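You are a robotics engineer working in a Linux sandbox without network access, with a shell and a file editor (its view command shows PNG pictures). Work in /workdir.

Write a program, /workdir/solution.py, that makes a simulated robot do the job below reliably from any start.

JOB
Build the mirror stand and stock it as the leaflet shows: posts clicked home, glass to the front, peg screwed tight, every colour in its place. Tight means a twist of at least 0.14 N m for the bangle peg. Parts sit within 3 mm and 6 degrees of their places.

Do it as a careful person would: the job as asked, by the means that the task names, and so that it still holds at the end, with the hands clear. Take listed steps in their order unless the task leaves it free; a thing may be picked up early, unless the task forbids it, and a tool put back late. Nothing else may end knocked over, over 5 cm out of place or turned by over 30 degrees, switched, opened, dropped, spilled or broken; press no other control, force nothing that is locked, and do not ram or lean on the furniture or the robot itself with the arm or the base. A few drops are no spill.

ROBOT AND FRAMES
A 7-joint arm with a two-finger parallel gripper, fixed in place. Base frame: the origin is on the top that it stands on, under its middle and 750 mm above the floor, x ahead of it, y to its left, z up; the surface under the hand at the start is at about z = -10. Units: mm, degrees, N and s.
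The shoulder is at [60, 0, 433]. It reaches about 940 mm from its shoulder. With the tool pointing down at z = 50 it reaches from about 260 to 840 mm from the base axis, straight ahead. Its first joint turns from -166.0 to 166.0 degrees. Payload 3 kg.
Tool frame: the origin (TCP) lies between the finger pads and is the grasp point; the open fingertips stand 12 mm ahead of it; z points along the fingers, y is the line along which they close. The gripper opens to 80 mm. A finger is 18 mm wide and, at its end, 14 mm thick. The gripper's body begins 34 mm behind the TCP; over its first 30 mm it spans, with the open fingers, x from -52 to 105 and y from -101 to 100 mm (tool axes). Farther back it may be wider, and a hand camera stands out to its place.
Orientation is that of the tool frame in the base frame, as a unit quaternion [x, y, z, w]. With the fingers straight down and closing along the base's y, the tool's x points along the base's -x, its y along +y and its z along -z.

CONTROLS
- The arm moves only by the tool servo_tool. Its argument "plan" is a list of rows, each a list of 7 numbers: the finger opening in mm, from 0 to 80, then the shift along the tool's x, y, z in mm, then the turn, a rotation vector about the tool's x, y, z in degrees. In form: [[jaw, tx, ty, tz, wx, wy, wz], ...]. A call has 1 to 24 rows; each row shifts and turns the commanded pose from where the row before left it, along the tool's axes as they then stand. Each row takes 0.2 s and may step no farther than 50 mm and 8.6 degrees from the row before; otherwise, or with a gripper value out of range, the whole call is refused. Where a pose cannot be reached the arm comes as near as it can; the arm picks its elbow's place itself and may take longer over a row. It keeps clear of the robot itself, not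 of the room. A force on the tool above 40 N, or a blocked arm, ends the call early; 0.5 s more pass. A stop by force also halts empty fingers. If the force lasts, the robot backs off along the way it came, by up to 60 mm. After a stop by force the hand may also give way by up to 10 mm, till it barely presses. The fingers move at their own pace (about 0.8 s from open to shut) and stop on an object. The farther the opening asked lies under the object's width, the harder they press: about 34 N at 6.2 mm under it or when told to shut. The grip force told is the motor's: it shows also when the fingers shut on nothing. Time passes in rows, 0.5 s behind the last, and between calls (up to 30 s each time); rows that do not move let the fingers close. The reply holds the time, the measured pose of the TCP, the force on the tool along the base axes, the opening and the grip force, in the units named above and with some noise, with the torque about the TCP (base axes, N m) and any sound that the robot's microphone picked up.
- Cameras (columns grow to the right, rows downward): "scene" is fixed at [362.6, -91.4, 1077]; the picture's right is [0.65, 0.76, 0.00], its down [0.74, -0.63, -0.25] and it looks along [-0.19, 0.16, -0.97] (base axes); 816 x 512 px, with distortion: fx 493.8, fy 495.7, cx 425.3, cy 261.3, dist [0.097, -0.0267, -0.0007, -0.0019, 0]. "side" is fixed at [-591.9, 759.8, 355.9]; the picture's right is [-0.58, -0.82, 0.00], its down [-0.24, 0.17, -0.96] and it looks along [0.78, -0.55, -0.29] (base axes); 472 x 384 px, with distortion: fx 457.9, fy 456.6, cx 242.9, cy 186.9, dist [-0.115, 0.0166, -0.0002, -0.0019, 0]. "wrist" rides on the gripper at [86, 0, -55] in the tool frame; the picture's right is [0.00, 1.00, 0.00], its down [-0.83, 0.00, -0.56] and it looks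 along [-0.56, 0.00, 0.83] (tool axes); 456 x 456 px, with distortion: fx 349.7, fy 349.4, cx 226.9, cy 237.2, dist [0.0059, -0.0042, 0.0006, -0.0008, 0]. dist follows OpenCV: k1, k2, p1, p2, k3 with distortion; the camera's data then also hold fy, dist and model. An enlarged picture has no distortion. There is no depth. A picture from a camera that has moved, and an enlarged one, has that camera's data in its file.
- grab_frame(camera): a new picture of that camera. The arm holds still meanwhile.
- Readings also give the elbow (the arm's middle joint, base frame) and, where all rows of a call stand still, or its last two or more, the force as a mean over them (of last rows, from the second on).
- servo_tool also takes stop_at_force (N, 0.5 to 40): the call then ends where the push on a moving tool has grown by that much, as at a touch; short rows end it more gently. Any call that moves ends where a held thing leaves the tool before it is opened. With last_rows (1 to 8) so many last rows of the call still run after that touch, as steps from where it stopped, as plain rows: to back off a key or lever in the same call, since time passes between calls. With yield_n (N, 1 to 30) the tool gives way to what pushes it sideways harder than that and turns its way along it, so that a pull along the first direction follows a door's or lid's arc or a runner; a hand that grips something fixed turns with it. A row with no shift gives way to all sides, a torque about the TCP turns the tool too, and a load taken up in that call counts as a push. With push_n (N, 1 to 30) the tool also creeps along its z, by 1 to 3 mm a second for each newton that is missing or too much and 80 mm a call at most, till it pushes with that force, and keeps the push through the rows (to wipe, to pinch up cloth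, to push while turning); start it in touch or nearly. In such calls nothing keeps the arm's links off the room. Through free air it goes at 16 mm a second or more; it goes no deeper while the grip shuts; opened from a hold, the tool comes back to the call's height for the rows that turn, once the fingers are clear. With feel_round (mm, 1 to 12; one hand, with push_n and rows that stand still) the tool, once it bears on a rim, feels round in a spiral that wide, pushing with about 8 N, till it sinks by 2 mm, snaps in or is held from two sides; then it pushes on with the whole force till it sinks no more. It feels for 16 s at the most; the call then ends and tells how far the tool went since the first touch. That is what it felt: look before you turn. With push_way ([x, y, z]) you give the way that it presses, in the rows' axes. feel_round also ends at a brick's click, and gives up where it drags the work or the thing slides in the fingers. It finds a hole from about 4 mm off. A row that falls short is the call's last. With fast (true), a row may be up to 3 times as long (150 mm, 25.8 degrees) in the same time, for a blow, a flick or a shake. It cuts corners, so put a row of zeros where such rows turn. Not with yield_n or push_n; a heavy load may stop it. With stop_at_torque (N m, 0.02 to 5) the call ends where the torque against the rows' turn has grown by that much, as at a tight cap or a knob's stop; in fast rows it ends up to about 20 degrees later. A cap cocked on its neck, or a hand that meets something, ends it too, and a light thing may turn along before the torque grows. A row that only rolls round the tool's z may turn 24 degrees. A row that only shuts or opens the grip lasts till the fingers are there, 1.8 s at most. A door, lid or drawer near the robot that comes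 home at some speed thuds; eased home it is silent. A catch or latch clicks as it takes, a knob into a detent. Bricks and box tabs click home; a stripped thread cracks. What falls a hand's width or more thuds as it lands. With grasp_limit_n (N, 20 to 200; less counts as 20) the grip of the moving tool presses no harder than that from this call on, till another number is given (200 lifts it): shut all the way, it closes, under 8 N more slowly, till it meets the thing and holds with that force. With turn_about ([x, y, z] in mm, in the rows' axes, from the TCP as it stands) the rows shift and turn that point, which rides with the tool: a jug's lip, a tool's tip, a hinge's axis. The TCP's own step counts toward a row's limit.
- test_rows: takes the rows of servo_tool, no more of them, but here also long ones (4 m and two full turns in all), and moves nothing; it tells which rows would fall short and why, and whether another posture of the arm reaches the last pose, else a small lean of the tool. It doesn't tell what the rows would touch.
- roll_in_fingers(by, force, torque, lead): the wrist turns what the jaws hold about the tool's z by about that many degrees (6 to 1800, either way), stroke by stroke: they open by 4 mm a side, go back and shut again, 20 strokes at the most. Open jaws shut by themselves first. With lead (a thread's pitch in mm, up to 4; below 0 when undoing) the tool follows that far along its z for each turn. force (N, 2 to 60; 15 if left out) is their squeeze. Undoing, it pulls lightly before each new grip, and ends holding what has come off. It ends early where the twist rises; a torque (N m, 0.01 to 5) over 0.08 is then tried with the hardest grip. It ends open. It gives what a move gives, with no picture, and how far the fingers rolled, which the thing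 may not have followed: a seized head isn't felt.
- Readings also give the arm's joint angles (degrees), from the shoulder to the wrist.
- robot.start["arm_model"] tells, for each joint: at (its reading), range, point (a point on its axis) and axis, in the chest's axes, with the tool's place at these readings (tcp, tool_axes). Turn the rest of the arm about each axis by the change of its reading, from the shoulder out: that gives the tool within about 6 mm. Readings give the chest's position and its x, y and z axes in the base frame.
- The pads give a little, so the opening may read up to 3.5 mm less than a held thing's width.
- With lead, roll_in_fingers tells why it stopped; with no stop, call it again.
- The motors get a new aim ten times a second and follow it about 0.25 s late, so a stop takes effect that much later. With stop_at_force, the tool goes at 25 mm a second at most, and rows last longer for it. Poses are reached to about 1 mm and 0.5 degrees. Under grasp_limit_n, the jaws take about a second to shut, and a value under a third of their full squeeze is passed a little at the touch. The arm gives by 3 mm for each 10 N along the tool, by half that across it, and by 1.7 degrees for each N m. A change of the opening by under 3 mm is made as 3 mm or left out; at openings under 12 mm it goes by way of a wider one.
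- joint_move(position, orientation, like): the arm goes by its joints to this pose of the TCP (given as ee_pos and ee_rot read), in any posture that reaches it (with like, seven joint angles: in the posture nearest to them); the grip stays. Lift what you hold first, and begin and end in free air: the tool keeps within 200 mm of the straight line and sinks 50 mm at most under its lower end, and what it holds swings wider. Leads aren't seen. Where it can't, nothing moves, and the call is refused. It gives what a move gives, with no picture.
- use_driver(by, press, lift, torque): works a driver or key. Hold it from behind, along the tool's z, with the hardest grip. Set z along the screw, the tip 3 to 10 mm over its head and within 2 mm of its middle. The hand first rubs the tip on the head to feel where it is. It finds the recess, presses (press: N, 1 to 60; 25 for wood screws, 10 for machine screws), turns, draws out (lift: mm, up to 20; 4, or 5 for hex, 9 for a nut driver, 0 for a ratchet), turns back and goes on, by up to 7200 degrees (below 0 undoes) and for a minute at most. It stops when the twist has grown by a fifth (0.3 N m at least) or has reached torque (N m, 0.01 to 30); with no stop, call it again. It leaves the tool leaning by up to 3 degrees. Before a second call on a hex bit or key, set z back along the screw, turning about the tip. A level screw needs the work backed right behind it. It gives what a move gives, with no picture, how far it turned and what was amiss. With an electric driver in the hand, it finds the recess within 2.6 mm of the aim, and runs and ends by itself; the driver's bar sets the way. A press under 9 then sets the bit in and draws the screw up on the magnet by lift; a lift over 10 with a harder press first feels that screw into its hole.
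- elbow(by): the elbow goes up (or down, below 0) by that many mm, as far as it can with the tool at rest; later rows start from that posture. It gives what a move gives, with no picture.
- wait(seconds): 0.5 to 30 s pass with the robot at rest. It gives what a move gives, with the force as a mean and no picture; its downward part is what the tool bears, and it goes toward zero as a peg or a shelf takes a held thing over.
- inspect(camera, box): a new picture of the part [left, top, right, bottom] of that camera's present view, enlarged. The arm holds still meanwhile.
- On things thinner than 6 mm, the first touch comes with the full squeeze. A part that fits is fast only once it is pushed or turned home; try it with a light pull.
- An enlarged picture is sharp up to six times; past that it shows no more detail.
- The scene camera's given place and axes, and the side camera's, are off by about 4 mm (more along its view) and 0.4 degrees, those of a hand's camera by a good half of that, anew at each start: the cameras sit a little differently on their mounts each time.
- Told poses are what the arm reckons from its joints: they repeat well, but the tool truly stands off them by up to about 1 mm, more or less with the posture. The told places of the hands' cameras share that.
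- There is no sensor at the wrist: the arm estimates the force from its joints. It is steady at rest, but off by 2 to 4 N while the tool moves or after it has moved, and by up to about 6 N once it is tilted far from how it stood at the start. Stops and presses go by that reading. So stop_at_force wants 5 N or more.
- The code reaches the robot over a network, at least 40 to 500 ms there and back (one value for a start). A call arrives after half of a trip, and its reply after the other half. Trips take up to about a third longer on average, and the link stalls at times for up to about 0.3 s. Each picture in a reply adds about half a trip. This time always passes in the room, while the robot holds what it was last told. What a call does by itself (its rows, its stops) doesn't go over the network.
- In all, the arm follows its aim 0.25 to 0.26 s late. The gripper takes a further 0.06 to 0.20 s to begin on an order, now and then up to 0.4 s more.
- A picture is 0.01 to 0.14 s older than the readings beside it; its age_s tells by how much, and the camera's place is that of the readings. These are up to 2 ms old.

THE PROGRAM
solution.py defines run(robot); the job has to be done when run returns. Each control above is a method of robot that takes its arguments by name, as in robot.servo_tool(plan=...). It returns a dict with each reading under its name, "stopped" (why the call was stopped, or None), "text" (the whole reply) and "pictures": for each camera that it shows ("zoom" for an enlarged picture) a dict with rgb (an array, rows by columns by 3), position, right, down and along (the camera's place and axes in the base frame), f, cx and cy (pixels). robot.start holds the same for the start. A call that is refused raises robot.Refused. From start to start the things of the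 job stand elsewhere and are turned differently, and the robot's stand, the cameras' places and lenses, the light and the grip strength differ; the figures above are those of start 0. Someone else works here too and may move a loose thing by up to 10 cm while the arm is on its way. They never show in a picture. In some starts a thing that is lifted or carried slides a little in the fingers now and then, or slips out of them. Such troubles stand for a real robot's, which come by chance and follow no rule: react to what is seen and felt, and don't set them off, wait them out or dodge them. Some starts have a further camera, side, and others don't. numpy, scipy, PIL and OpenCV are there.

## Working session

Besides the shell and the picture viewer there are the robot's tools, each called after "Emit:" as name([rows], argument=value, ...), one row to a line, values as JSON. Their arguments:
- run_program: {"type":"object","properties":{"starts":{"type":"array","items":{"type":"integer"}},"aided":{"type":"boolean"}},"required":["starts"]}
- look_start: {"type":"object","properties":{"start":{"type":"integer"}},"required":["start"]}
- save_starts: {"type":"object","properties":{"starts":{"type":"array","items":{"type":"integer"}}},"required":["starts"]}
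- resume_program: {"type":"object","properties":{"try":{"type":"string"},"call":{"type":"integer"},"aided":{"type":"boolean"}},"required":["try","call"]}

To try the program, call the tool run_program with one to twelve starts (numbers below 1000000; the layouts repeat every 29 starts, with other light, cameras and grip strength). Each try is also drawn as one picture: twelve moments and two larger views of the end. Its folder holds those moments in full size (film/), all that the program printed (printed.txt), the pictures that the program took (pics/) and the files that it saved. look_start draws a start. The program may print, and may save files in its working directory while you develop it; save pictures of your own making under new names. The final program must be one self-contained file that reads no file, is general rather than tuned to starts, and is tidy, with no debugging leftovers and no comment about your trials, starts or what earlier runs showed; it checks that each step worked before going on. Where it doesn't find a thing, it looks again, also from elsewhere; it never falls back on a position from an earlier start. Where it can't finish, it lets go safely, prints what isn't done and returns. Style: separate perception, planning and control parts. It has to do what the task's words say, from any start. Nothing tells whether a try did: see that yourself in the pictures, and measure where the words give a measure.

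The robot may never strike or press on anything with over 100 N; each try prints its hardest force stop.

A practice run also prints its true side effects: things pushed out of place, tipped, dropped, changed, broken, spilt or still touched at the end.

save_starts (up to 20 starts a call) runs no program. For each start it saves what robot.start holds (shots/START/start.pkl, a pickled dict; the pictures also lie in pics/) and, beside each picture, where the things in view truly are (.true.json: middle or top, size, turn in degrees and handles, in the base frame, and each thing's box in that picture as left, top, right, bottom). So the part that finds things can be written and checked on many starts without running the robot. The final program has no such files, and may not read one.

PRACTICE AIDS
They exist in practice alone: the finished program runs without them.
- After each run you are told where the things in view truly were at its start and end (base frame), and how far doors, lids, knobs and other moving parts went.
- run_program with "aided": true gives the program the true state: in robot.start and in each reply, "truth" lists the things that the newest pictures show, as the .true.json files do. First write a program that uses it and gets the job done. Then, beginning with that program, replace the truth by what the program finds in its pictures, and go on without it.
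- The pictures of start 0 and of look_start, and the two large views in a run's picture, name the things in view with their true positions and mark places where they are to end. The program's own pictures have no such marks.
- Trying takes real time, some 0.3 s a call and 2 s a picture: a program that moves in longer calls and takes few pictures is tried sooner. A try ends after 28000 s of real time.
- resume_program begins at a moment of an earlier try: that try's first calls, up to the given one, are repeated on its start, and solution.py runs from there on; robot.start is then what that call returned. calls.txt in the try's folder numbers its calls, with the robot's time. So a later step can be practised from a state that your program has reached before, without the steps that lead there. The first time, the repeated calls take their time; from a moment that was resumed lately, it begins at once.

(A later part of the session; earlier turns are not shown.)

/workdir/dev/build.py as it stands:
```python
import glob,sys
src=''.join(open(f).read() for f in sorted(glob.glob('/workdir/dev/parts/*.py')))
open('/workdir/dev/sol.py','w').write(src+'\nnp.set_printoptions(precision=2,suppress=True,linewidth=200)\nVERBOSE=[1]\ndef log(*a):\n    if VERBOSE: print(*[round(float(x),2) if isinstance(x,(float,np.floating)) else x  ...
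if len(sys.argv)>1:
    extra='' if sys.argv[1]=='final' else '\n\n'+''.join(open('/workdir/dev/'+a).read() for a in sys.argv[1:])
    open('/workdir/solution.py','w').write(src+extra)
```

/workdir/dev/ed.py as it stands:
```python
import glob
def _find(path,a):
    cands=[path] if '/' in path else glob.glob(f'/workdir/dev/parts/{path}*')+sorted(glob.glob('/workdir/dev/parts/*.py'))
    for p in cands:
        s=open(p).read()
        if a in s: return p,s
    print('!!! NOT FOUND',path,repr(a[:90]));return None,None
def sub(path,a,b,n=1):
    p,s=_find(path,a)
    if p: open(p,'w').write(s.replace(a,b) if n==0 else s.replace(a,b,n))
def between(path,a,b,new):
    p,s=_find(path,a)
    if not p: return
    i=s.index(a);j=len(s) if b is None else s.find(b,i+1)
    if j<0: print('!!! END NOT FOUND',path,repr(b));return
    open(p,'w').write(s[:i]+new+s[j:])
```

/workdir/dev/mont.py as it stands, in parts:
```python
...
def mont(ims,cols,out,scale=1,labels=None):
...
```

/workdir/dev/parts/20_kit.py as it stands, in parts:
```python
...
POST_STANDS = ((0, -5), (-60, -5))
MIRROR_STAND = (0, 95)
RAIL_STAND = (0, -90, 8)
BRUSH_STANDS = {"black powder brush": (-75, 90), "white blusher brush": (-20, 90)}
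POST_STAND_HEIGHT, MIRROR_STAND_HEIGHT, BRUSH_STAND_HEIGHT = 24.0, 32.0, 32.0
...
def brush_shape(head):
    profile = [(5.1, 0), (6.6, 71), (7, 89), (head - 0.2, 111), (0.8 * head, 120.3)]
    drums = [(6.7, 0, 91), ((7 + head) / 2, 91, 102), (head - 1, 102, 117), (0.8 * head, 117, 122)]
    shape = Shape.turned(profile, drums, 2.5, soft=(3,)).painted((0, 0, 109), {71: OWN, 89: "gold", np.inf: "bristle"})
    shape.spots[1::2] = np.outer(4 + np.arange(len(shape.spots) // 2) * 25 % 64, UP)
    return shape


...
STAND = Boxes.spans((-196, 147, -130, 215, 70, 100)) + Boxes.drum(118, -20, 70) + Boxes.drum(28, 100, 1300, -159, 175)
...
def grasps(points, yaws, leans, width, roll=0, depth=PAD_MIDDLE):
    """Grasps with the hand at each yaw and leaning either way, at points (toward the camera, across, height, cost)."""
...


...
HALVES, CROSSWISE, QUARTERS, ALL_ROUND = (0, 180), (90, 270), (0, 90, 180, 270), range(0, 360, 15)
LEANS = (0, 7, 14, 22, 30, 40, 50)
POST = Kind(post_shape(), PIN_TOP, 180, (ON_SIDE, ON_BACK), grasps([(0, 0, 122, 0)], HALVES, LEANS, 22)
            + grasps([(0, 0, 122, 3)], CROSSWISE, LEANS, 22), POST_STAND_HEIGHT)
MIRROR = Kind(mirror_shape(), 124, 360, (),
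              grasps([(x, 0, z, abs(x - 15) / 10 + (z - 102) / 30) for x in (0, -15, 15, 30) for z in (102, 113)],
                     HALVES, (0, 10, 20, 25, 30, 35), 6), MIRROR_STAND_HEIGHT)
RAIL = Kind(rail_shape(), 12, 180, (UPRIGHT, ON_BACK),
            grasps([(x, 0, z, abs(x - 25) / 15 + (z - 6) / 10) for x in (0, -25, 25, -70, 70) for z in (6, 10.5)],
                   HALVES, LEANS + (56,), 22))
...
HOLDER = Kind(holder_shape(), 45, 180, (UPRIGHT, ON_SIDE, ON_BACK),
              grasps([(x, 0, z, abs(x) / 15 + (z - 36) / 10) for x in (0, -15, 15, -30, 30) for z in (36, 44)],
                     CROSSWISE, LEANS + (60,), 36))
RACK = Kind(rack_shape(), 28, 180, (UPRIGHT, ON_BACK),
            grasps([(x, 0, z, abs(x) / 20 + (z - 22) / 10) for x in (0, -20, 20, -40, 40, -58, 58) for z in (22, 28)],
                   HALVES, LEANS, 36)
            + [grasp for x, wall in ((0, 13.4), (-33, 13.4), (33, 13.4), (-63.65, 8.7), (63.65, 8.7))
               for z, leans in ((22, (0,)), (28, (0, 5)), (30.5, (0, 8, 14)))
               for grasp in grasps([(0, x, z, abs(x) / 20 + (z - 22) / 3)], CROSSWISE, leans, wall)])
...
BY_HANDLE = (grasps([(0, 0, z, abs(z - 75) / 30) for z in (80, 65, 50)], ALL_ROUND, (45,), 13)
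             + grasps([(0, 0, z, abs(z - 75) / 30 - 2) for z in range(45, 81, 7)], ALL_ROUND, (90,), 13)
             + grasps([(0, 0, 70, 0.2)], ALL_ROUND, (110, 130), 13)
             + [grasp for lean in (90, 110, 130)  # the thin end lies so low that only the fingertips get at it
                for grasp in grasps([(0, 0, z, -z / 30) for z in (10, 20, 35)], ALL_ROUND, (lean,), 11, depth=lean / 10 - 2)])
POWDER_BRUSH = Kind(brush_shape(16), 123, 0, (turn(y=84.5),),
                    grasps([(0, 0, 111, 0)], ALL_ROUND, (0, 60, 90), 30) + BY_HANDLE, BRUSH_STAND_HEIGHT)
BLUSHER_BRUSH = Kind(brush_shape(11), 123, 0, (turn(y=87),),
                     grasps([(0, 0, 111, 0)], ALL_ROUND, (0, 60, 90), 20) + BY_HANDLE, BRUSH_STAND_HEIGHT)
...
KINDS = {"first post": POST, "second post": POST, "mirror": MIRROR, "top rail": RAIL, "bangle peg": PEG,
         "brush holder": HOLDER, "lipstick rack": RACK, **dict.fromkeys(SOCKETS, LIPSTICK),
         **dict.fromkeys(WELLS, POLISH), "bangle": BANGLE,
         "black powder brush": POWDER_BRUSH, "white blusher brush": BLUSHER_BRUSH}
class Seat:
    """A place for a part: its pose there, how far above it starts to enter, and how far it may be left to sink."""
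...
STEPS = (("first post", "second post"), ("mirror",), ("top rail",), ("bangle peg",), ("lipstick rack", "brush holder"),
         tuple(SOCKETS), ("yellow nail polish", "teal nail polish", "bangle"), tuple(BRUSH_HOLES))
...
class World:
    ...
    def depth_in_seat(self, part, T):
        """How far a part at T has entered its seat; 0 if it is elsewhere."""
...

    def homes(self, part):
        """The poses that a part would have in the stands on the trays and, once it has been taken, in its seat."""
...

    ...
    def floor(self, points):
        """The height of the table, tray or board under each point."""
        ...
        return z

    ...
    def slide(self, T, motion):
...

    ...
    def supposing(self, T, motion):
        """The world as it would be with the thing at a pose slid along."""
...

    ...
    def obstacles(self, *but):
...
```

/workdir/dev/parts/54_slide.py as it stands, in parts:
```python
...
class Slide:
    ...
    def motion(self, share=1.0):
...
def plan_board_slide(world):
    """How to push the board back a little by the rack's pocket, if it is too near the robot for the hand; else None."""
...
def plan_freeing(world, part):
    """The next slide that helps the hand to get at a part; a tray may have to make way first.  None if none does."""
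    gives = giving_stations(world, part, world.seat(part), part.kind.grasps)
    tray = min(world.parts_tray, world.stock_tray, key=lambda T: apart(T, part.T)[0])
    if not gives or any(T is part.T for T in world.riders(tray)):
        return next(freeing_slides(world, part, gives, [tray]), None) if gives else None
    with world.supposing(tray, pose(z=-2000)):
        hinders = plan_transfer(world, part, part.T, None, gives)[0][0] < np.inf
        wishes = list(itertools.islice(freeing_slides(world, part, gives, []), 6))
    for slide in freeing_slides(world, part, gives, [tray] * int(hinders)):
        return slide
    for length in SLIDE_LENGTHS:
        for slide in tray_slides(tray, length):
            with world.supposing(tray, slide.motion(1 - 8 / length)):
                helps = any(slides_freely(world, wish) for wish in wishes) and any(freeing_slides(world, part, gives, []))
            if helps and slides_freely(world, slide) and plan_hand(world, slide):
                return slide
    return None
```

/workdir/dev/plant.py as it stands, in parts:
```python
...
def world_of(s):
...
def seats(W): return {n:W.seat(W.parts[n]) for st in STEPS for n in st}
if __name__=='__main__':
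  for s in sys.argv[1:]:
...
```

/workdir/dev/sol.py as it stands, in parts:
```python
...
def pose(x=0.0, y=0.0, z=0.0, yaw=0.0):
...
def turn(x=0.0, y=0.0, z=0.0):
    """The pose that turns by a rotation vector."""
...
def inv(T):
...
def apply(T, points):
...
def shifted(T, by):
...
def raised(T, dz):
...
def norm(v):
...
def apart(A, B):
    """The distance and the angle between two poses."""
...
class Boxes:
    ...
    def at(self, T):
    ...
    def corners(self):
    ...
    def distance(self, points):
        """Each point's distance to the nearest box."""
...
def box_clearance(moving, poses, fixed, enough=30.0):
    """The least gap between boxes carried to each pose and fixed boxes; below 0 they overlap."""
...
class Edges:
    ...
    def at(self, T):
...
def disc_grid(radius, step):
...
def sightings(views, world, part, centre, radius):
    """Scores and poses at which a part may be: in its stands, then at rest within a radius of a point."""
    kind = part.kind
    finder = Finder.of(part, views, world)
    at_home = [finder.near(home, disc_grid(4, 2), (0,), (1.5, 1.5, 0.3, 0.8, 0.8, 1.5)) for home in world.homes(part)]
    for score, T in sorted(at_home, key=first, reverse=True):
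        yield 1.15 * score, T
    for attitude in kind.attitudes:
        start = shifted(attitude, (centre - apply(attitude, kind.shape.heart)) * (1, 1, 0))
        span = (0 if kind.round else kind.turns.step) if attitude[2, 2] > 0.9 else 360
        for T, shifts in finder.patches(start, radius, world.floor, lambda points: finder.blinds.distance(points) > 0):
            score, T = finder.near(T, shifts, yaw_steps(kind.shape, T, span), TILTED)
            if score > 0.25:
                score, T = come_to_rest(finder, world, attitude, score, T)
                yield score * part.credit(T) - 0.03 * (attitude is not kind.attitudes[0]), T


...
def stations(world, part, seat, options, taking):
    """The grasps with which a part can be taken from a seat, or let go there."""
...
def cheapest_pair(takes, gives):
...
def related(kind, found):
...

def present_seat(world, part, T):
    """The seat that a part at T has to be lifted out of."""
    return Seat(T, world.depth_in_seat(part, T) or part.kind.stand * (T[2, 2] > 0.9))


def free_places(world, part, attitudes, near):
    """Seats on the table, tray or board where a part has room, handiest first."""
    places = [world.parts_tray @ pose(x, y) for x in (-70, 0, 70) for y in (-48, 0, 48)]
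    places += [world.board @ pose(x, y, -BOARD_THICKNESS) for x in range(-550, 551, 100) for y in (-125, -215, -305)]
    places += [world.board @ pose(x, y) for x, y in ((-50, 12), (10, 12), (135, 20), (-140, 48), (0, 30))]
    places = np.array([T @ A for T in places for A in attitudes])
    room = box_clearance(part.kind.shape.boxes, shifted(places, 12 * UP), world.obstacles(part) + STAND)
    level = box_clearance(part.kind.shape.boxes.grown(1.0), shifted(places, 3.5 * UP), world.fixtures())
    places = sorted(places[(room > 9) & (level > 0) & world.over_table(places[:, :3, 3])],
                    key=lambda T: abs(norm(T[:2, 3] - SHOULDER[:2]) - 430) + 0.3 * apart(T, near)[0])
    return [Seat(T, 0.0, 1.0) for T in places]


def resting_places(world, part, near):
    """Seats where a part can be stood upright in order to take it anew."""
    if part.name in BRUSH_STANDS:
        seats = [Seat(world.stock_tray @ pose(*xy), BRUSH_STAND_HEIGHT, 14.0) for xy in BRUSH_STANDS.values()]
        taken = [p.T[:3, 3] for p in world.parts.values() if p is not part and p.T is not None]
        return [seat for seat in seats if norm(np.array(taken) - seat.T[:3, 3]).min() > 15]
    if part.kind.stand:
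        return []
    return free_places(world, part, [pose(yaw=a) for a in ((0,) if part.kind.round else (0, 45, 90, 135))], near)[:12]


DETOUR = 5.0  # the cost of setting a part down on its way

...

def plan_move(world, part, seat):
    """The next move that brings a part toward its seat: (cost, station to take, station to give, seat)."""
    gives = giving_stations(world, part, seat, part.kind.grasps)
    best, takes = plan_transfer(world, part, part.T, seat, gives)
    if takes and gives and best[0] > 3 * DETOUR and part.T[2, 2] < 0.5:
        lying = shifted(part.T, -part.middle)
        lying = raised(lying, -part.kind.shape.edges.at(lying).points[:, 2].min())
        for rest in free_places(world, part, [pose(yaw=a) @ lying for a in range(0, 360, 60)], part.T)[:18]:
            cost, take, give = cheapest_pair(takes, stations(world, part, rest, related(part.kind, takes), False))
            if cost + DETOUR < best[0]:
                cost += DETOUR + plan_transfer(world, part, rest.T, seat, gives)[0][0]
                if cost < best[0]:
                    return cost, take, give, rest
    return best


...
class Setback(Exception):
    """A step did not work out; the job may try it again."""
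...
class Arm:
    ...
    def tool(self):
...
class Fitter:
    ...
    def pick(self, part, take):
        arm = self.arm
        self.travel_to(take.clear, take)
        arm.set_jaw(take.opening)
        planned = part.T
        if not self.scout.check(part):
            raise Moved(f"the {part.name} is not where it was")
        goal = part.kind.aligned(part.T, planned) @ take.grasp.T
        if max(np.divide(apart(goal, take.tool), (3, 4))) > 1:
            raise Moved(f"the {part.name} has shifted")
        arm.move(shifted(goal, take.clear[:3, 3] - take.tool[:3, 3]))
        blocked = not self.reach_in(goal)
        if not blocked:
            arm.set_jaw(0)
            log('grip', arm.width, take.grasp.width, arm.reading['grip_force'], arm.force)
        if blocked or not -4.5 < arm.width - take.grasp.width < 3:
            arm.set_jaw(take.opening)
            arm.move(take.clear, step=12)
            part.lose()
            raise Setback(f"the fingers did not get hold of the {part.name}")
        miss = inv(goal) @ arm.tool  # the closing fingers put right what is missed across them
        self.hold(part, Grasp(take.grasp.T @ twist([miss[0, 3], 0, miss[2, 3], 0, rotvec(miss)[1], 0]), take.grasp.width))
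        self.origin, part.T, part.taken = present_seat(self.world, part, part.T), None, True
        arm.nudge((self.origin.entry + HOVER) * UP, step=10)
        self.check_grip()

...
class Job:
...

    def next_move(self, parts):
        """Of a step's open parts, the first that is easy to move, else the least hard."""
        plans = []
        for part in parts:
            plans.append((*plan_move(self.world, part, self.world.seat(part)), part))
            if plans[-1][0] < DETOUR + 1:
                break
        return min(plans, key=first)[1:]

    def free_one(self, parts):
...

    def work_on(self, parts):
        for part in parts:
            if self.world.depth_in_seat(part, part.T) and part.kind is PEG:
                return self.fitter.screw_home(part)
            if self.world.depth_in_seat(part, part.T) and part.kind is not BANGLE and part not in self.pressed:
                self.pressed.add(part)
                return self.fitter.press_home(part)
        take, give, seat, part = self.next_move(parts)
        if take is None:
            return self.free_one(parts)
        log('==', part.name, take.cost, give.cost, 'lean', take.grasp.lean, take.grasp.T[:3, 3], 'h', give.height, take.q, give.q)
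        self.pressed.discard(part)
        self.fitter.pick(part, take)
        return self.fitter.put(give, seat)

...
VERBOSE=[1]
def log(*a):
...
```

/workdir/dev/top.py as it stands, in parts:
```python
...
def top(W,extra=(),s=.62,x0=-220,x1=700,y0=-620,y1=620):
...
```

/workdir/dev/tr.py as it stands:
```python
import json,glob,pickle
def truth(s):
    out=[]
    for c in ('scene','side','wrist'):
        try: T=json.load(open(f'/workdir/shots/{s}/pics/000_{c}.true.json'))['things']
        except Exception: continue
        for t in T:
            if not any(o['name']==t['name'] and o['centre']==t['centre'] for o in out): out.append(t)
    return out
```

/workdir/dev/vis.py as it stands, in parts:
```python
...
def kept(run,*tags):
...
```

```bash
cd /workdir/dev && sed -n '/^def post_shape/,/^def peg_shape/p;/^def holder_shape/,/^def bangle_shape/p' parts/20_kit.py | grep -v '^$'; sed -n '/^def brush_shape/,/^def /p' parts/20_kit.py;  python3 -c "
from sol import *
print(POWDER_BRUSH.attitudes[0][2,3],BLUSHER_BRUSH.attitudes[0][2,3],{n:len(k.grasps) for n,k in KINDS.items()})"
```

```text
def post_shape():
    edges = Edges.lathe([(3.35, POST_TOP - 2), (3.35, PIN_TOP - 3.5), (2.05, PIN_TOP - 0.2)], 1.5, soft=(1,))
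    edges += Edges.block(6, 9, 0, TENON - 1).rounded(0.8)
    boxes = Boxes.spans((-5.5, 5.5, -8.5, 8.5, 0, POST_TOP - 2), (-3.5, 3.5, -3.5, 3.5, POST_TOP - 4, PIN_TOP))
    for s in (-1, 1):
        edges += Edges.block(10.8, 3.7, TENON - 0.6, POST_TOP - 1.3, 2.5).rounded(1.7).at(pose(y=s * 7.25))
        boxes += Boxes.spans((-11, 11, s * 3.4, s * 11, TENON, POST_TOP))
    return Shape(edges, boxes).painted((0, 0, 74), {POST_TOP + 0.5: "walnut", np.inf: "gold"})
def block_shape(hx, hy, h, rounding, step, extra=Edges()):
    return Shape(Edges.block(hx, hy, 0, h, step).rounded(rounding) + extra, Boxes.spans((-hx, hx, -hy, hy, 0, h)))
def copies(edges, places):
    return sum((edges.at(pose(*xy)) for xy in places), Edges())
def rack_shape():
    sockets = copies(Edges.rectangle(9.8, 9.8, 28 - CHAMFER, hole=True), [(x, 0) for x in SOCKETS.values()])
    shape = block_shape(68, 18, 28, 1.5, 4, sockets)
    walls = [(x - 6.7, x + 6.7) for x in (-33, 0, 33)] + [(-68, -59.3), (59.3, 68)]
    shape.boxes = Boxes.spans((-68, 68, 9.8, 18, 0, 28), (-68, 68, -18, -9.8, 0, 28), *[(*x, -18, 18, 0, 28) for x in walls])
    return shape.painted((0, 0, 24), CREAM)
def bangle_shape():
    edges = Edges.circle(27, 16, step=2.5) + Edges.circle(30, 16, n2=(1, 0), step=2.5).rounded(1.4)
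    boxes = Boxes([pose(yaw=a) @ pose(28, 0, 8) for a in range(0, 360, 30)], [(2, 8, 8)] * 12)
    return Shape(edges, boxes)
def brush_shape(head):
    profile = [(5.1, 0), (6.6, 71), (7, 89), (head - 0.2, 111), (0.8 * head, 120.3)]
    drums = [(6.7, 0, 91), ((7 + head) / 2, 91, 102), (head - 1, 102, 117), (0.8 * head, 117, 122)]
    shape = Shape.turned(profile, drums, 2.5, soft=(3,)).painted((0, 0, 109), {71: OWN, 89: "gold", np.inf: "bristle"})
    shape.spots[1::2] = np.outer(4 + np.arange(len(shape.spots) // 2) * 25 % 64, UP)
    return shape
def peg_shape():
def holder_shape():
    holes = copies(Edges.circle(6.9, 45 - CHAMFER, step=1.5), [(0, y) for y in BRUSH_HOLES.values()])
    return block_shape(18, 40, 45, 1.5, 3, holes).painted((0, 0, 30), CREAM)
def rail_shape():
    holes = copies(Edges.circle(3.7, 12, step=1.2), [(x, 0) for x, _ in MORTISES])
    return block_shape(102, 11, 12, 1.2, 5, holes).painted((0, 0, 6), {np.inf: "walnut"})
def mirror_shape():
    return block_shape(82, 3, 124, 0.5, 4).painted((0, 0, 62), {-2.9: "glass", np.inf: "cream"}, axis=1)
def lipstick_shape():
    shape = block_shape(9.5, 9.5, 72, 1.5, 2.5, Edges.rectangle(9.4, 9.4, 24, step=2.5, trim=2))
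    return shape.painted((0, 0, 64), {24: "gold", np.inf: OWN})
def polish_shape():
    shape = Shape.turned([(10.5, 0), (13.8, 3.1), (13.9, 29), (8, 35.7), (7, 66)], [(14, 0, 33), (7.5, 33, 66)], 2.5, (1,))
    return shape.painted((0, 0, 22), {36: OWN, np.inf: "white"})
def finger_marks():
    """The edges of the open fingers' pads, in the tool's frame."""
    x, tip, heel, side = 8.8, 9.55, -5.4, (1, 0, 0)
    edges = Edges()
    for s in (-1, 1):
        for a, b in (((x, 41, tip), (x, 49, tip)), ((x, 41, heel), (x, 47, heel)), ((-x, 41, heel), (-x, 47, heel)),
                     ((x, 49.15, 9), (x, 49.15, -5)), ((-7, 48.2, heel), (6, 48.2, heel))):
            edges += Edges.line(np.multiply(a, (1, s, 1)), np.multiply(b, (1, s, 1)), side, side, 0.4, trim=0.5)
    return Shape(edges)
BOARD = board_shape()
PARTS_TRAY = tray_shape([(*xy, 15, 15, POST_STAND_HEIGHT) for xy in POST_STANDS]
                        + [(x, MIRROR_STAND[1], 9, 12, MIRROR_STAND_HEIGHT) for x in (-55, 55)]
                        + [(x, RAIL_STAND[1], 5, 25, RAIL_STAND[2]) for x in (-50, 50)])
STOCK_TRAY = tray_shape([(*xy, 11, 11, BRUSH_STAND_HEIGHT) for xy in BRUSH_STANDS.values()])
LEAFLET = leaflet_shape()
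FINGER_MARKS = finger_marks()
ROOM = Boxes.spans((-1500, 1500, -1500, 500, -100, 0), (-1500, 1500, 370, 500, 0, 1500))  # table and wall behind the board
# The robot's stand and trunk in the base frame, and its hand in the tool's frame.
STAND = Boxes.spans((-196, 147, -130, 215, 70, 100)) + Boxes.drum(118, -20, 70) + Boxes.drum(28, 100, 1300, -159, 175)
TRUNK = Boxes.spans((-95, 105, -92, 92, 100, 118)) + Boxes.drum(70, 100, 240, 60, 0) + Boxes.drum(58, 240, 500, 60, 0)
CAMERA = pose(84.9, -0.8, -54.4) @ turn(y=-34.21) @ pose(yaw=90)  # the wrist camera as told, in the tool's frame
PALM = (Boxes.spans((-14, 14, -101, 100, -40, -34), (-20, 20, -102, 101, -60, -38), (-24, 24, -104, 102, -100, -60),
                    (-53, -24, -15, 15, -100, -50), (-32, 32, -105, 92, -135, -98), (72, 106, -15, 15, -80, -47))
        + Boxes.drum(45, -165, -98) + Boxes([pose(55, 0, -83) @ turn(y=-24)], [(36, 5, 6)]))
def finger_boxes(opening, closed=None):
    """The fingers at an opening, or all that they sweep from there to a narrower one."""
    inner, outer = (opening if closed is None else closed) / 2, opening / 2
    spans = []
    for s in (-1, 1):
        spans += [(-6.5, 6.5, s * inner, s * (outer + 14), 9, 12), (-8.8, 8.8, s * inner, s * (outer + 14), -7, 9.5),
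                  (-10, 10, s * (inner + 8), s * (outer + 21), -18, -7),
                  (-11, 11, s * (inner + 8), s * (outer + 28), -34, -18)]
    return Boxes.spans(*spans)
DOWN = np.diag([-1.0, 1.0, -1.0, 1.0])
PAD_MIDDLE = 3.0  # the pads' two grooves cross this far ahead of the TCP
class Grasp:
    """A way to hold a thing: the tool's pose in the thing's frame, the width there and a cost."""
    def __init__(self, T, width, cost=0.0):
        self.T, self.width, self.cost, self.family = T, width, cost, None
        self.lean = angle_between(T[:3, 2], -UP)
def grasps(points, yaws, leans, width, roll=0, depth=PAD_MIDDLE):
    """Grasps with the hand at each yaw and leaning either way, at points (toward the camera, across, height, cost)."""
    return [Grasp(pose(yaw=yaw) @ pose(-p[0], *p[1:3]) @ turn(x=roll) @ DOWN @ turn(y=lean) @ pose(z=-depth),
                  width, p[3] + abs(lean) / 30)
            for p in points for yaw in yaws for lean in {s * a for a in leans for s in (1, -1)}]
class Kind:
    """A sort of loose part.  Its frame lies in the middle of its foot as it stands in place.
    It looks the same after a turn by symmetry (0: round), comes to rest in one of the attitudes
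    on a level top, and sits as deep as stand in its holder on the tray.
    """
    def __init__(self, shape, height, symmetry, attitudes, ways_to_hold, stand=0.0):
        self.shape, self.height, self.stand = shape, height, stand
        self.attitudes = [raised(A, -shape.edges.at(A).points[:, 2].min(initial=0)) for A in attitudes]
        clear = box_clearance(PALM, [grasp.T for grasp in ways_to_hold], shape.boxes) > 1.5
        self.grasps = list(itertools.compress(ways_to_hold, clear))
        self.round = symmetry == 0
        self.turns = range(0, 360, symmetry or 15)
        self.middle = np.array([0, 0, height / 2])
        spins = np.array([pose(yaw=a) for a in self.turns])
        for grasp in self.grasps:  # grasps that the symmetry makes alike share a family
            grasp.family = min(T.tobytes() for T in np.rint(100 * spins @ grasp.T + 0.01).astype(int))
    def aligned(self, T, like):
        """Of the poses that look the same as T, the one nearest to another."""
        D = inv(T) @ like
        yaw = np.degrees(np.arctan2(D[1, 0] - D[0, 1], D[0, 0] + D[1, 1]))
        return T @ pose(yaw=yaw if self.round else yaw - wrap(yaw, self.turns.step))
    def misfit(self, T, wanted):
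        """How far a part's middle is from where it is wanted, and by what angle it is off."""
        middle = pose(*self.middle)
        return apart(T @ middle, self.aligned(wanted, T) @ middle)
UPRIGHT, ON_SIDE, ON_BACK = pose(), turn(y=90), turn(x=90)
HALVES, CROSSWISE, QUARTERS, ALL_ROUND = (0, 180), (90, 270), (0, 90, 180, 270), range(0, 360, 15)
LEANS = (0, 7, 14, 22, 30, 40, 50)
POST = Kind(post_shape(), PIN_TOP, 180, (ON_SIDE, ON_BACK), grasps([(0, 0, 122, 0)], HALVES, LEANS, 22)
            + grasps([(0, 0, 122, 3)], CROSSWISE, LEANS, 22), POST_STAND_HEIGHT)
MIRROR = Kind(mirror_shape(), 124, 360, (),
              grasps([(x, 0, z, abs(x - 15) / 10 + (z - 102) / 30) for x in (0, -15, 15, 30) for z in (102, 113)],
                     HALVES, (0, 10, 20, 25, 30, 35), 6), MIRROR_STAND_HEIGHT)
RAIL = Kind(rail_shape(), 12, 180, (UPRIGHT, ON_BACK),
            grasps([(x, 0, z, abs(x - 25) / 15 + (z - 6) / 10) for x in (0, -25, 25, -70, 70) for z in (6, 10.5)],
                   HALVES, LEANS + (56,), 22))
PEG = Kind(peg_shape(), 52, 0, (UPRIGHT, ON_SIDE), grasps([(0, 0, 30, 0)], ALL_ROUND, (0, 35, 40, 45, 50), 39)
           + grasps([(0, 0, 24, -2)], ALL_ROUND, (70, 90, 110), 39)
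           + sum((grasps([(0, 0, 26, 3)], ALL_ROUND, (0,), 52, roll) for roll in (-90, 90)), []))
HOLDER = Kind(holder_shape(), 45, 180, (UPRIGHT, ON_SIDE, ON_BACK),
              grasps([(x, 0, z, abs(x) / 15 + (z - 36) / 10) for x in (0, -15, 15, -30, 30) for z in (36, 44)],
                     CROSSWISE, LEANS + (60,), 36))
RACK = Kind(rack_shape(), 28, 180, (UPRIGHT, ON_BACK),
            grasps([(x, 0, z, abs(x) / 20 + (z - 22) / 10) for x in (0, -20, 20, -40, 40, -58, 58) for z in (22, 28)],
                   HALVES, LEANS, 36)
            + [grasp for x, wall in ((0, 13.4), (-33, 13.4), (33, 13.4), (-63.65, 8.7), (63.65, 8.7))
               for z, leans in ((22, (0,)), (28, (0, 5)), (30.5, (0, 8, 14)))
               for grasp in grasps([(0, x, z, abs(x) / 20 + (z - 22) / 3)], CROSSWISE, leans, wall)])
LIPSTICK = Kind(lipstick_shape(), 72, 90, (UPRIGHT, ON_SIDE),
                grasps([(0, 0, 62, 0), (0, 0, 68, 0.3)], QUARTERS, LEANS, 19))
POLISH = Kind(polish_shape(), 66, 0, (UPRIGHT, ON_SIDE),
              grasps([(0, 0, 57, 0)], ALL_ROUND, (0, 45), 14) + grasps([(0, 0, 57, 2)], ALL_ROUND, (11, 20, 32), 14))
BANGLE = Kind(bangle_shape(), 16, 0, (UPRIGHT,),
              grasps([(0, 0, 12, 0), (0, 0, 15, 0.4), (0, 0, 20, 3)], ALL_ROUND, (0, 15, 30, 45), 60))
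BY_HANDLE = (grasps([(0, 0, z, abs(z - 75) / 30) for z in (80, 65, 50)], ALL_ROUND, (45,), 13)
             + grasps([(0, 0, z, abs(z - 75) / 30 - 2) for z in range(45, 81, 7)], ALL_ROUND, (90,), 13)
             + grasps([(0, 0, 70, 0.2)], ALL_ROUND, (110, 130), 13)
             + [grasp for lean in (90, 110, 130)  # the thin end lies so low that only the fingertips get at it
                for grasp in grasps([(0, 0, z, -z / 30) for z in (10, 20, 35)], ALL_ROUND, (lean,), 11, depth=lean / 10 - 2)])
POWDER_BRUSH = Kind(brush_shape(16), 123, 0, (turn(y=84.5),),
                    grasps([(0, 0, 111, 0)], ALL_ROUND, (0, 60, 90), 30) + BY_HANDLE, BRUSH_STAND_HEIGHT)
BLUSHER_BRUSH = Kind(brush_shape(11), 123, 0, (turn(y=87),),
                     grasps([(0, 0, 111, 0)], ALL_ROUND, (0, 60, 90), 20) + BY_HANDLE, BRUSH_STAND_HEIGHT)
for way in MIRROR.grasps:  # the camera should see past the mirror's end, down to its lower corner
    way.cost += 4 * (abs((way.T @ CAMERA)[0, 3]) < 90)
for way in POST.grasps + LIPSTICK.grasps + POLISH.grasps + POWDER_BRUSH.grasps + BLUSHER_BRUSH.grasps:
    way.cost += 4 * ramp(norm((way.T @ CAMERA)[:2, 3]), 55, 20)  # and it should see slim things from their side
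KINDS = {"first post": POST, "second post": POST, "mirror": MIRROR, "top rail": RAIL, "bangle peg": PEG,
         "brush holder": HOLDER, "lipstick rack": RACK, **dict.fromkeys(SOCKETS, LIPSTICK),
         **dict.fromkeys(WELLS, POLISH), "bangle": BANGLE,
         "black powder brush": POWDER_BRUSH, "white blusher brush": BLUSHER_BRUSH}
class Seat:
    """A place for a part: its pose there, how far above it starts to enter, and how far it may be left to sink."""
    def __init__(self, T, entry=0.0, sink=0.0, press=8.0, threaded=False):
        self.T, self.entry, self.sink, self.press, self.threaded = T, entry, sink, press, threaded
        self.final = False
    def on(self, board):
        seat = copy.copy(self)
        seat.T, seat.final = board @ self.T, True
        return seat
SEATS = {  # in the board's frame
    "first post": Seat(pose(*MORTISES[1], 0.5 - TENON), TENON, press=30),
    "second post": Seat(pose(*MORTISES[0], 0.5 - TENON), TENON, press=30),
    "mirror": Seat(pose(0, 55, 0.5), POST_TOP - TENON, press=12),
    "top rail": Seat(pose(0, 55, POST_TOP - TENON), PIN_TOP - POST_TOP, press=20),
    "bangle peg": Seat(pose(*STUD, STUD_COLLAR), STUD_HEIGHT - STUD_COLLAR, threaded=True),
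    "brush holder": Seat(pose(*HOLDER_POCKET, -POCKET_DEPTH), POCKET_DEPTH, 6),
    "lipstick rack": Seat(pose(*RACK_POCKET, -POCKET_DEPTH), POCKET_DEPTH, 9),
    **{name: Seat(pose(*RACK_POCKET) @ pose(x, 0, 28 - POCKET_DEPTH - SOCKET_DEPTH), SOCKET_DEPTH, 17)
       for name, x in SOCKETS.items()},
    **{name: Seat(pose(*xy, -POCKET_DEPTH), POCKET_DEPTH, 6) for name, xy in WELLS.items()},
    "bangle": Seat(pose(*STUD), 52, 12),
    **{name: Seat(pose(*HOLDER_POCKET) @ pose(0, y, 45 - POCKET_DEPTH - BRUSH_HOLE_DEPTH), BRUSH_HOLE_DEPTH, 26)
       for name, y in BRUSH_HOLES.items()}}
STEPS = (("first post", "second post"), ("mirror",), ("top rail",), ("bangle peg",), ("lipstick rack", "brush holder"),
         tuple(SOCKETS), ("yellow nail polish", "teal nail polish", "bangle"), tuple(BRUSH_HOLES))
class Part:
    def __init__(self, name):
        self.name, self.kind, self.colour = name, KINDS[name], name.split()[0]
        self.T = None  # where it is, if known and not in the hand
        self.last_place = None  # round where to look for it otherwise
        self.taken = self.placed = False
        self.missed_at = []  # places where a close look did not show it
    def credit(self, T):
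        """How far a sighting is to be believed."""
        return 0.75 ** sum(norm(apply(T, self.kind.middle) - place) < 25 for place in self.missed_at)
    def lose(self):
        self.last_place, self.T, self.placed = self.middle, None, False
    @property
    def middle(self):
        return apply(self.T, self.kind.middle)
class World:
    """Where everything is, as far as it has been seen."""
    def __init__(self):
        self.room = self.board = self.parts_tray = self.stock_tray = self.leaflet = None
        self.parts = {name: Part(name) for name in KINDS}
        self.mishaps = []  # tool poses at which something did not work
    @property
    def table(self):
        return self.board[2, 3] - BOARD_THICKNESS
    def seat(self, part):
        return SEATS[part.name].on(self.board)
    def depth_in_seat(self, part, T):
        """How far a part at T has entered its seat; 0 if it is elsewhere."""
        seat = self.seat(part)
        off = apply(inv(seat.T), T[:3, 3])
        return max(0.0, seat.entry - off[2]) * (norm(off[:2]) < 4.5 and part.kind.misfit(T, seat.T)[1] < 10)
    def homes(self, part):
        """The poses that a part would have in the stands on the trays and, once it has been taken, in its seat."""
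        places = {POST: POST_STANDS, RAIL: [RAIL_STAND], MIRROR: [(*MIRROR_STAND, 0, yaw) for yaw in HALVES]}
        homes = [self.parts_tray @ pose(*place) for place in places.get(part.kind, ())]
        homes += [self.stock_tray @ pose(*xy) for xy in BRUSH_STANDS.values() if part.name in BRUSH_STANDS]
        return [self.seat(part).T] * part.taken + homes
    @property
    def tops(self):
        return (self.parts_tray, TRAY_HALF), (self.stock_tray, TRAY_HALF), (self.board, BOARD_HALF)
    def floor(self, points):
        """The height of the table, tray or board under each point."""
        z = np.full(len(points), self.table)
        for T, half in self.tops:
            z[(abs(apply(inv(T), points)[:, :2]) < half).all(1)] = max(T[2, 3], self.table)
        return z
    def riders(self, T):
        """A thing's pose and, for a tray or the board, the poses of the parts on it."""
        return [T] + [part.T for top, half in self.tops if top is T for part in self.parts.values()
                      if part.T is not None and (abs(apply(inv(T), part.middle)[:2]) < half).all()]
    def slide(self, T, motion):
        for rider in self.riders(T):
            rider[:] = motion @ rider
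    @contextlib.contextmanager
    def supposing(self, T, motion):
        """The world as it would be with the thing at a pose slid along."""
        before = [(rider, rider.copy()) for rider in self.riders(T)]
        self.slide(T, motion)
        yield
        for rider, place in before:
            rider[:] = place
    def mistrust(self, tool):
        """The cost of a tool pose for being like those that did not work."""
        return sum(4 * ramp(norm(np.divide(apart(tool, T), (60, 60))), 1, 0) for T in self.mishaps)
    def move_board(self, T):
        for part in self.parts.values():
            if part.placed:
                part.T = T @ inv(self.board) @ part.T
        self.board = T
    def over_table(self, points):
        """Which points lie within the spread of things that stand on the table."""
        feet = [apply(T, np.array([(x, y, 0) for x in (-1, 1) for y in (-1, 1)]) * (*TRAY_HALF, 0))
                for T in (self.parts_tray, self.stock_tray, pose())]
        feet += [] if self.leaflet is None else [LEAFLET.boxes.at(self.leaflet).corners()[:8]]
        hull = cv2.convexHull(np.vstack(feet)[:, :2].astype(np.float32))
        return np.array([cv2.pointPolygonTest(hull, (float(x), float(y)), False) > 0 for x, y, _ in points])
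    def fixtures(self):
        if self.board is None:
            return Boxes()
        if self.leaflet is None:
            leaflet = LEAFLET.boxes.grown((140, 35, 10)).at(self.board @ LEAFLET_PLACE)
        else:
            leaflet = LEAFLET.boxes.at(self.leaflet)
        return (ROOM.at(raised(self.room, self.table - self.room[2, 3])) + BOARD.boxes.at(self.board) + leaflet
                + PARTS_TRAY.boxes.at(self.parts_tray) + STOCK_TRAY.boxes.at(self.stock_tray))
    def assembly(self):
        """The shape of the board with what is fixed on it."""
        fixed = [(p.kind.shape, SEATS[p.name].T) for p in self.parts.values() if p.placed and p.kind in (POST, RACK, HOLDER)]
        return Shape(sum((shape.edges.at(T) for shape, T in fixed), BOARD.edges),
                     sum((shape.boxes.at(T) for shape, T in fixed), BOARD.boxes))
    def loose_on_board(self):
        loose = [p for p in self.parts.values() if p.placed and p.kind not in (POST, RACK, HOLDER)]
        return sum((p.kind.shape.boxes.at(p.T) for p in loose), Boxes())
    def solids(self, *but):
        """The boxes of the parts whose places are known."""
        known = [p for p in self.parts.values() if p.T is not None and p not in but]
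        return sum((p.kind.shape.boxes.at(p.T) for p in known), Boxes())
    def obstacles(self, *but):
        return self.solids(*but) + self.fixtures()
def brush_shape(head):
    profile = [(5.1, 0), (6.6, 71), (7, 89), (head - 0.2, 111), (0.8 * head, 120.3)]
    drums = [(6.7, 0, 91), ((7 + head) / 2, 91, 102), (head - 1, 102, 117), (0.8 * head, 117, 122)]
    shape = Shape.turned(profile, drums, 2.5, soft=(3,)).painted((0, 0, 109), {71: OWN, 89: "gold", np.inf: "bristle"})
    shape.spots[1::2] = np.outer(4 + np.arange(len(shape.spots) // 2) * 25 % 64, UP)
    return shape


def peg_shape():
5.0883814044565545 5.093010627248326 {'first post': 52, 'second post': 52, 'mirror': 140, 'top rail': 206, 'bangle peg': 408, 'brush holder': 280, 'lipstick rack': 396, 'red lipstick': 104, 'pink lipstick': 104, 'orange lipstick': 104, 'purple lipstick': 104, 'teal nail polish': 216, 'yellow nail polish': 216, 'bangle': 504, 'black powder brush': 960, 'white blusher brush': 1056}
```

```bash
cd /workdir/dev && python3 - <<'EOF'
from ed import *
sub('20','''            + grasps([(0, 0, 122, 3)], CROSSWISE, LEANS, 22), POST_STAND_HEIGHT)''','''            + grasps([(0, 0, 122, 3)], CROSSWISE, LEANS, 22)
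            + grasps([(0, 0, z, 8 - z / 30) for z in range(22, 131, 18)], QUARTERS, (35, 50) + FLAT + (145,), 22, depth=6.5),
            POST_STAND_HEIGHT)''')
sub('20','LEANS = (0, 7, 14, 22, 30, 40, 50)\n','LEANS, FLAT = (0, 7, 14, 22, 30, 40, 50), (70, 90, 110, 130)\n')
sub('20','''QUARTERS, LEANS, 19))''','''QUARTERS, LEANS, 19) + by_ends(72, QUARTERS)
                + grasps([(0, 0, z, 6 - z / 20) for z in (10, 28, 46, 64)], QUARTERS, (35, 50) + FLAT, 19, depth=7))''')
sub('20','''ALL_ROUND, (11, 20, 32), 14))''','''ALL_ROUND, (11, 20, 32, 70, 90), 14)
              + grasps([(0, 0, 19, 6)], ALL_ROUND, (45, 90, 130), 28) + by_ends(66, ALL_ROUND))''')
sub('20','''           + grasps([(0, 0, 24, -2)], ALL_ROUND, (70, 90, 110), 39)
           + sum((grasps([(0, 0, 26, 3)], ALL_ROUND, (0,), 52, roll) for roll in (-90, 90)), []))''','''           + grasps([(0, 0, 24, -2)], ALL_ROUND, FLAT, 39) + by_ends(52, ALL_ROUND))''')
sub('20','''class Kind:''','''def by_ends(length, yaws):
    """Grasps on both ends of a thing that lies."""
    return sum((grasps([(0, 0, length / 2, 3)], yaws, (0,), length, roll) for roll in (-90, 90)), [])


def by_bristles(width):
    """Grasps on a brush's head, also askew."""
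    askew = sum((grasps([(0, 0, 112, 4)], ALL_ROUND, (90,), width - 1, roll, 6) for roll in (-30, -15, 15, 30)), [])
    return grasps([(0, 0, 111, 0)], ALL_ROUND, (0, 60), width) + grasps([(0, 0, 111, 0)], ALL_ROUND, (90,), width, 0, 6) + askew


class Kind:''')
between('20','POWDER_BRUSH = Kind','for way in MIRROR','''POWDER_BRUSH = Kind(brush_shape(16), 123, 0, (turn(y=84.5),), by_bristles(30) + BY_HANDLE, BRUSH_STAND_HEIGHT)
BLUSHER_BRUSH = Kind(brush_shape(11), 123, 0, (turn(y=87),), by_bristles(20) + BY_HANDLE, BRUSH_STAND_HEIGHT)

''')
between('52','def present_seat','def free_places','''def present_seat(world, part, T):
    """The seat that a part at T has to be lifted out of; it cannot lie lower than what bears it."""
    depth, points = world.depth_in_seat(part, T), apply(T, part.kind.shape.edges.points)
    sunk = 0.0 if depth else np.clip((world.floor(points) - points[:, 2]).max(), 0, 2.5)
    return Seat(raised(T, sunk), depth or part.kind.stand * (T[2, 2] > 0.9))


''')
between('52','def resting_places','DETOUR =','''def resting_places(world, part, near):
    """Seats where a part can be stood upright in order to take it anew."""
    if part.kind.stand:
        taken = np.array([p.T[:3, 3] for p in world.parts.values() if p is not part and p.T is not None])
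        return [Seat(T, part.kind.stand, part.kind.stand - 18) for T in world.stands(part) if norm(taken - T[:3, 3]).min() > 15]
    return free_places(world, part, [pose(yaw=a) for a in ((0,) if part.kind.round else (0, 45, 90, 135))], near)[:12]


''')
between('20','    def homes(self','    @property\n    def tops','''    def stands(self, part):
        """The poses that a part would have in the stands on the trays."""
        places = {POST: POST_STANDS, RAIL: [RAIL_STAND], MIRROR: [(*MIRROR_STAND, 0, yaw) for yaw in HALVES]}
        return ([self.parts_tray @ pose(*place) for place in places.get(part.kind, ())]
                + [self.stock_tray @ pose(*xy) for xy in BRUSH_STANDS.values() if part.name in BRUSH_STANDS])

''')
sub('34','''    at_home = [finder.near(home, disc_grid(4, 2), (0,), (1.5, 1.5, 0.3, 0.8, 0.8, 1.5)) for home in world.homes(part)]''','''    homes = [finder.seat] * part.taken + world.stands(part)
    at_home = [finder.near(home, disc_grid(4, 2), (0,), (1.5, 1.5, 0.3, 0.8, 0.8, 1.5)) for home in homes]''')
sub('64','apart(goal, take.tool), (3, 4)','apart(goal, planned @ take.grasp.T), (3, 4)')
sub('20','''    def mistrust(self''','''    @contextlib.contextmanager
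    def without(self, poses):
        """The world as it would be with the things at some poses gone."""
        with contextlib.ExitStack() as stack:
            for T in poses:
                stack.enter_context(self.supposing(T, pose(z=-2000)))
            yield

    def mistrust(self''')
sub('54','with world.supposing(tray, pose(z=-2000)):','with world.without([tray]):')
open('parts/54_slide.py','a').write('''

def plan_aside(world, part, away_from):
    """How to take a part and lay it down well away from a point: (take, give, seat, part), or None."""
    kind = part.kind
    takes = stations(world, part, present_seat(world, part, part.T), kind.grasps, True)
    yaws = (0,) if kind.round and not kind.stand else range(0, 360, 60)
    rests = free_places(world, part, [pose(yaw=a) @ kind.attitudes[0] for a in yaws], part.T) if takes else []
    rests = [rest for rest in rests if norm(apply(rest.T, kind.middle) - away_from) > 190 and rest.T[2, 3] < world.table + 20]
    for rest in rests[:18]:
        cost, take, give = cheapest_pair(takes, stations(world, part, rest, related(kind, takes), False))
        if cost < 3 * DETOUR:
            return take, give, rest, part
    return None


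def plan_clearing(world, part, helps):
    """A move that takes a loose neighbour of a part out of the way, if that helps; else None."""
    points = part.kind.shape.boxes.at(part.T).corners()
    gaps = {other: other.kind.shape.boxes.at(other.T).distance(points).min()
            for other in world.parts.values() if other is not part and not other.placed and other.kind.attitudes}
    near = [other for other in sorted(gaps, key=gaps.get) if gaps[other] < 125]
    with world.without([other.T for other in near]):
        if not near or not helps():
            return None
    for other in near[::-1]:
        with world.without([kept.T for kept in near if kept is not other]):
            if helps():
                near.remove(other)
    return next(filter(None, (plan_aside(world, other, part.middle) for other in near)), None)


def plan_step(world, parts):
    """What to do next for a step's open parts: a move (take, give, seat, part), a slide, or None.

    The first part that is easy to move goes first, else the least hard; if none can be moved, room is made.
    """
    plans = []
    for part in parts:
        plans.append((*plan_move(world, part), part))
        if plans[-1][0] < DETOUR + 1:
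            break
    cost, *move = min(plans, key=first)
    ways = (lambda part: plan_clearing(world, part, lambda: plan_move(world, part)[0] < np.inf),
            lambda part: plan_freeing(world, part),
            lambda part: plan_clearing(world, part, lambda: plan_freeing(world, part)))
    return move if cost < np.inf else next(filter(None, (way(part) for way in ways for part in parts)), None)
''')
sub('52','''def plan_move(world, part, seat):
    """The next move that brings a part toward its seat: (cost, station to take, station to give, seat)."""
''','''def plan_move(world, part):
    """The next move that brings a part toward its seat: (cost, station to take, station to give, seat)."""
    seat = world.seat(part)
''')
between('70','    def next_move(','    def work_on(','')
sub('70','''        take, give, seat, part = self.next_move(parts)
        if take is None:
            return self.free_one(parts)
''','''        plan = plan_step(self.world, parts)
        if plan is None:
            raise Setback(f"there is no way to move the {parts[0].name}")
        if isinstance(plan, Slide):
            log('== slide', plan.T[:3, 3], plan.by)
            return self.slides.append((plan.T, self.fitter.slide(plan)))
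        take, give, seat, part = plan
''')
EOF
python3 build.py
cat > drop.py <<'EOF'
from plant import *
VERBOSE.clear()
ORDER=[n for st in STEPS for n in st]
def play(W,names,most=9):
    out=[]
    for _ in range(most+len(names)):
        parts=[W.parts[n] for n in names if not W.parts[n].placed]
        if not parts: return True,out
        t0=time.time();pl=plan_step(W,parts);dt=time.time()-t0;dt=f'({dt:.0f}s)' if dt>15 else ''
        if pl is None: return False,out+[dt]
        if isinstance(pl,Slide):
            W.slide(pl.T,pl.motion());out.append(f"{'tray' if pl.T is W.parts_tray or pl.T is W.stock_tray else type(pl).__name__}{norm(pl.by):.0f}{'t'*int(pl.curve!=0)}"+dt)
        else:
            a,b,seat,p=pl;p.T=b.tool@inv(a.grasp.T);p.T=raised(p.T,-b.height);p.placed=seat.final
            if not seat.final: out.append(('up' if p.T[2,2]>.9 else 'lay')+':'+p.name[:3]+p.name.split()[-1][:2]+dt)
            elif a.cost+b.cost>8: out.append(f'{p.name[:3]}{a.cost+b.cost:.0f}/l{a.grasp.lean:.0f}'+dt)
    return False,out
def scenario(name,seed):
    r=np.random.default_rng(seed);s=int(r.integers(40));W=world_of(s)
    sl=plan_board_slide(W)
    if sl: W.slide(sl.T,sl.motion())
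    for n in ORDER[:ORDER.index(name)]: W.parts[n].T,W.parts[n].placed=W.seat(W.parts[n]).T,True
    p=W.parts[name];c=p.middle;k=p.kind
    for i in range(2000):
        A=k.attitudes[r.integers(len(k.attitudes))] if k is POST else k.attitudes[0] if k in (RAIL,RACK,HOLDER) else k.attitudes[-1]
        T=pose(yaw=r.uniform(0,360))@A;xy=c+r.normal(0,45,3)
        T=shifted(T,(xy-apply(T,k.middle))*(1,1,0));T=raised(T,W.floor(xy[None])[0])
        if box_clearance(k.shape.boxes,raised(T,2),W.obstacles(p)+STAND)[0]>0: break
    p.T=T
    return s,W,p
if __name__=='__main__':
  for a in sys.argv[1:]:
    if ':' in a and '.' in a.split(':')[0]:
        W=list(kept(a.split(':')[0],'mark'))[-1]['world'];ok,out=play(W,next(st for st in STEPS if any(not W.parts[n].placed for n in st)));print(a,'ok' if ok else 'FAIL',*out,flush=True);continue
    if ':' not in a:
        W=world_of(a);sl=plan_board_slide(W);o=[]
        if sl: W.slide(sl.T,sl.motion(.85))
        for st in STEPS:
            ok,out=play(W,st);o+=out
            if not ok:
                o.append('FAIL:'+st[0])
                for n in st: W.parts[n].T,W.parts[n].placed=W.seat(W.parts[n]).T,True
        print(a,*o,flush=True);continue
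    n,lo,hi=a.split(':');name=[x for x in ORDER if n in x][0];o=[]
    for seed in range(int(lo),int(hi)):
        s,W,p=scenario(name,seed)
        ok,out=play(W,next(st for st in STEPS if name in st))
        o.append(f"{seed}{'' if ok else ' FAIL'} "+' '.join(out))
    print(name,' | '.join(o),flush=True)
EOF
cat > dr.sh <<'EOF'
cd /workdir/dev; python3 build.py; export OMP_NUM_THREADS=1 OPENBLAS_NUM_THREADS=1
echo "$@" | xargs -n ${N:-1} -P 2 python3 drop.py 2>&1
EOF
timeout 570 bash dr.sh 38.25: 38.28: 38.35: 38.36: pink:0:10 teal:0:10 peg:0:10
```

```text
38.28: ok
38.25: ok lay:blabr
38.36: ok fir9/l70
38.35: ok tray30 Slide45
teal nail polish 0 lay:whibr lay:teapo up:teapo | 1 tray30 | 2 lay:teapo | 3 lay:teapo up:teapo | 4 lay:teapo up:teapo | 5 up:teapo | 6 up:teapo | 7 lay:teapo up:teapo | 8  | 9 lay:teapo
bangle peg 0 lay:banpe up:banpe | 1 lay:banpe up:banpe | 2 lay:banpe up:banpe | 3 up:banpe | 4 up:banpe | 5 lay:banpe up:banpe | 6 lay:banpe up:banpe | 7 lay:banpe up:banpe | 8 lay:banpe up:banpe | 9 lay:banpe up:banpe
```

```bash
cd /workdir/dev && pkill -f drop.py; timeout 400 bash dr.sh pink:0:1 pink:1:2 pink:2:3 pink:3:4 pink:4:5 pink:5:6 pink:6:7 pink:7:8; pkill -f drop.py
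```

```text
pink lipstick 1 lay:pinli pin9/l50
pink lipstick 0 lay:pinli up:pinli
pink lipstick 2 lay:pinli up:pinli
pink lipstick 3 up:pinli
pink lipstick 5 up:teapo(31s) up:yelpo(31s) lay:whibr(30s) up:pinli
pink lipstick 6 lay:pinli up:pinli
pink lipstick 7 up:pinli
```

```bash
cd /workdir/dev && cat > dtop.py <<'EOF'
from drop import *
from top import top
ims=[];lab=[]
for a in sys.argv[1:]:
    n,seed=a.split(':');s,W,p=scenario([x for x in ORDER if n in x][0],int(seed));c=p.middle
    t0=time.time();takes=stations(W,p,present_seat(W,p,p.T),p.kind.grasps,True);t1=time.time()
    print(a,s,len(takes),sorted({(round(t.grasp.lean),round(t.grasp.T[2,3])) for t in takes})[:6],'%.1f'%(t1-t0),plan_move(W,p)[0],'%.1f'%(time.time()-t1))
    ims.append(top(W,[p.kind.shape.boxes.at(p.T)],.8,c[0]-200,c[0]+200,c[1]-200,c[1]+200));lab.append(f'{a} start {s}')
mont(ims,min(5,len(ims)),'/tmp/a.png',1,lab)
EOF
python3 dtop.py pink:4 pink:5 peg:0 peg:1 peg:5
```

```text
pink:4 29 0 [] 0.0 inf 0.3
pink:5 26 0 [] 0.0 inf 0.3
peg:0 34 19 [(70, 25), (90, 24), (90, 26), (110, 23)] 0.1 15.40243595489302 8.1
peg:1 18 13 [(90, 24), (90, 26), (110, 23), (130, 22)] 0.1 15.332777581258132 1.6
peg:5 26 18 [(70, 25), (90, 24), (90, 26), (110, 23), (130, 22)] 0.1 14.282139957295062 3.7
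```

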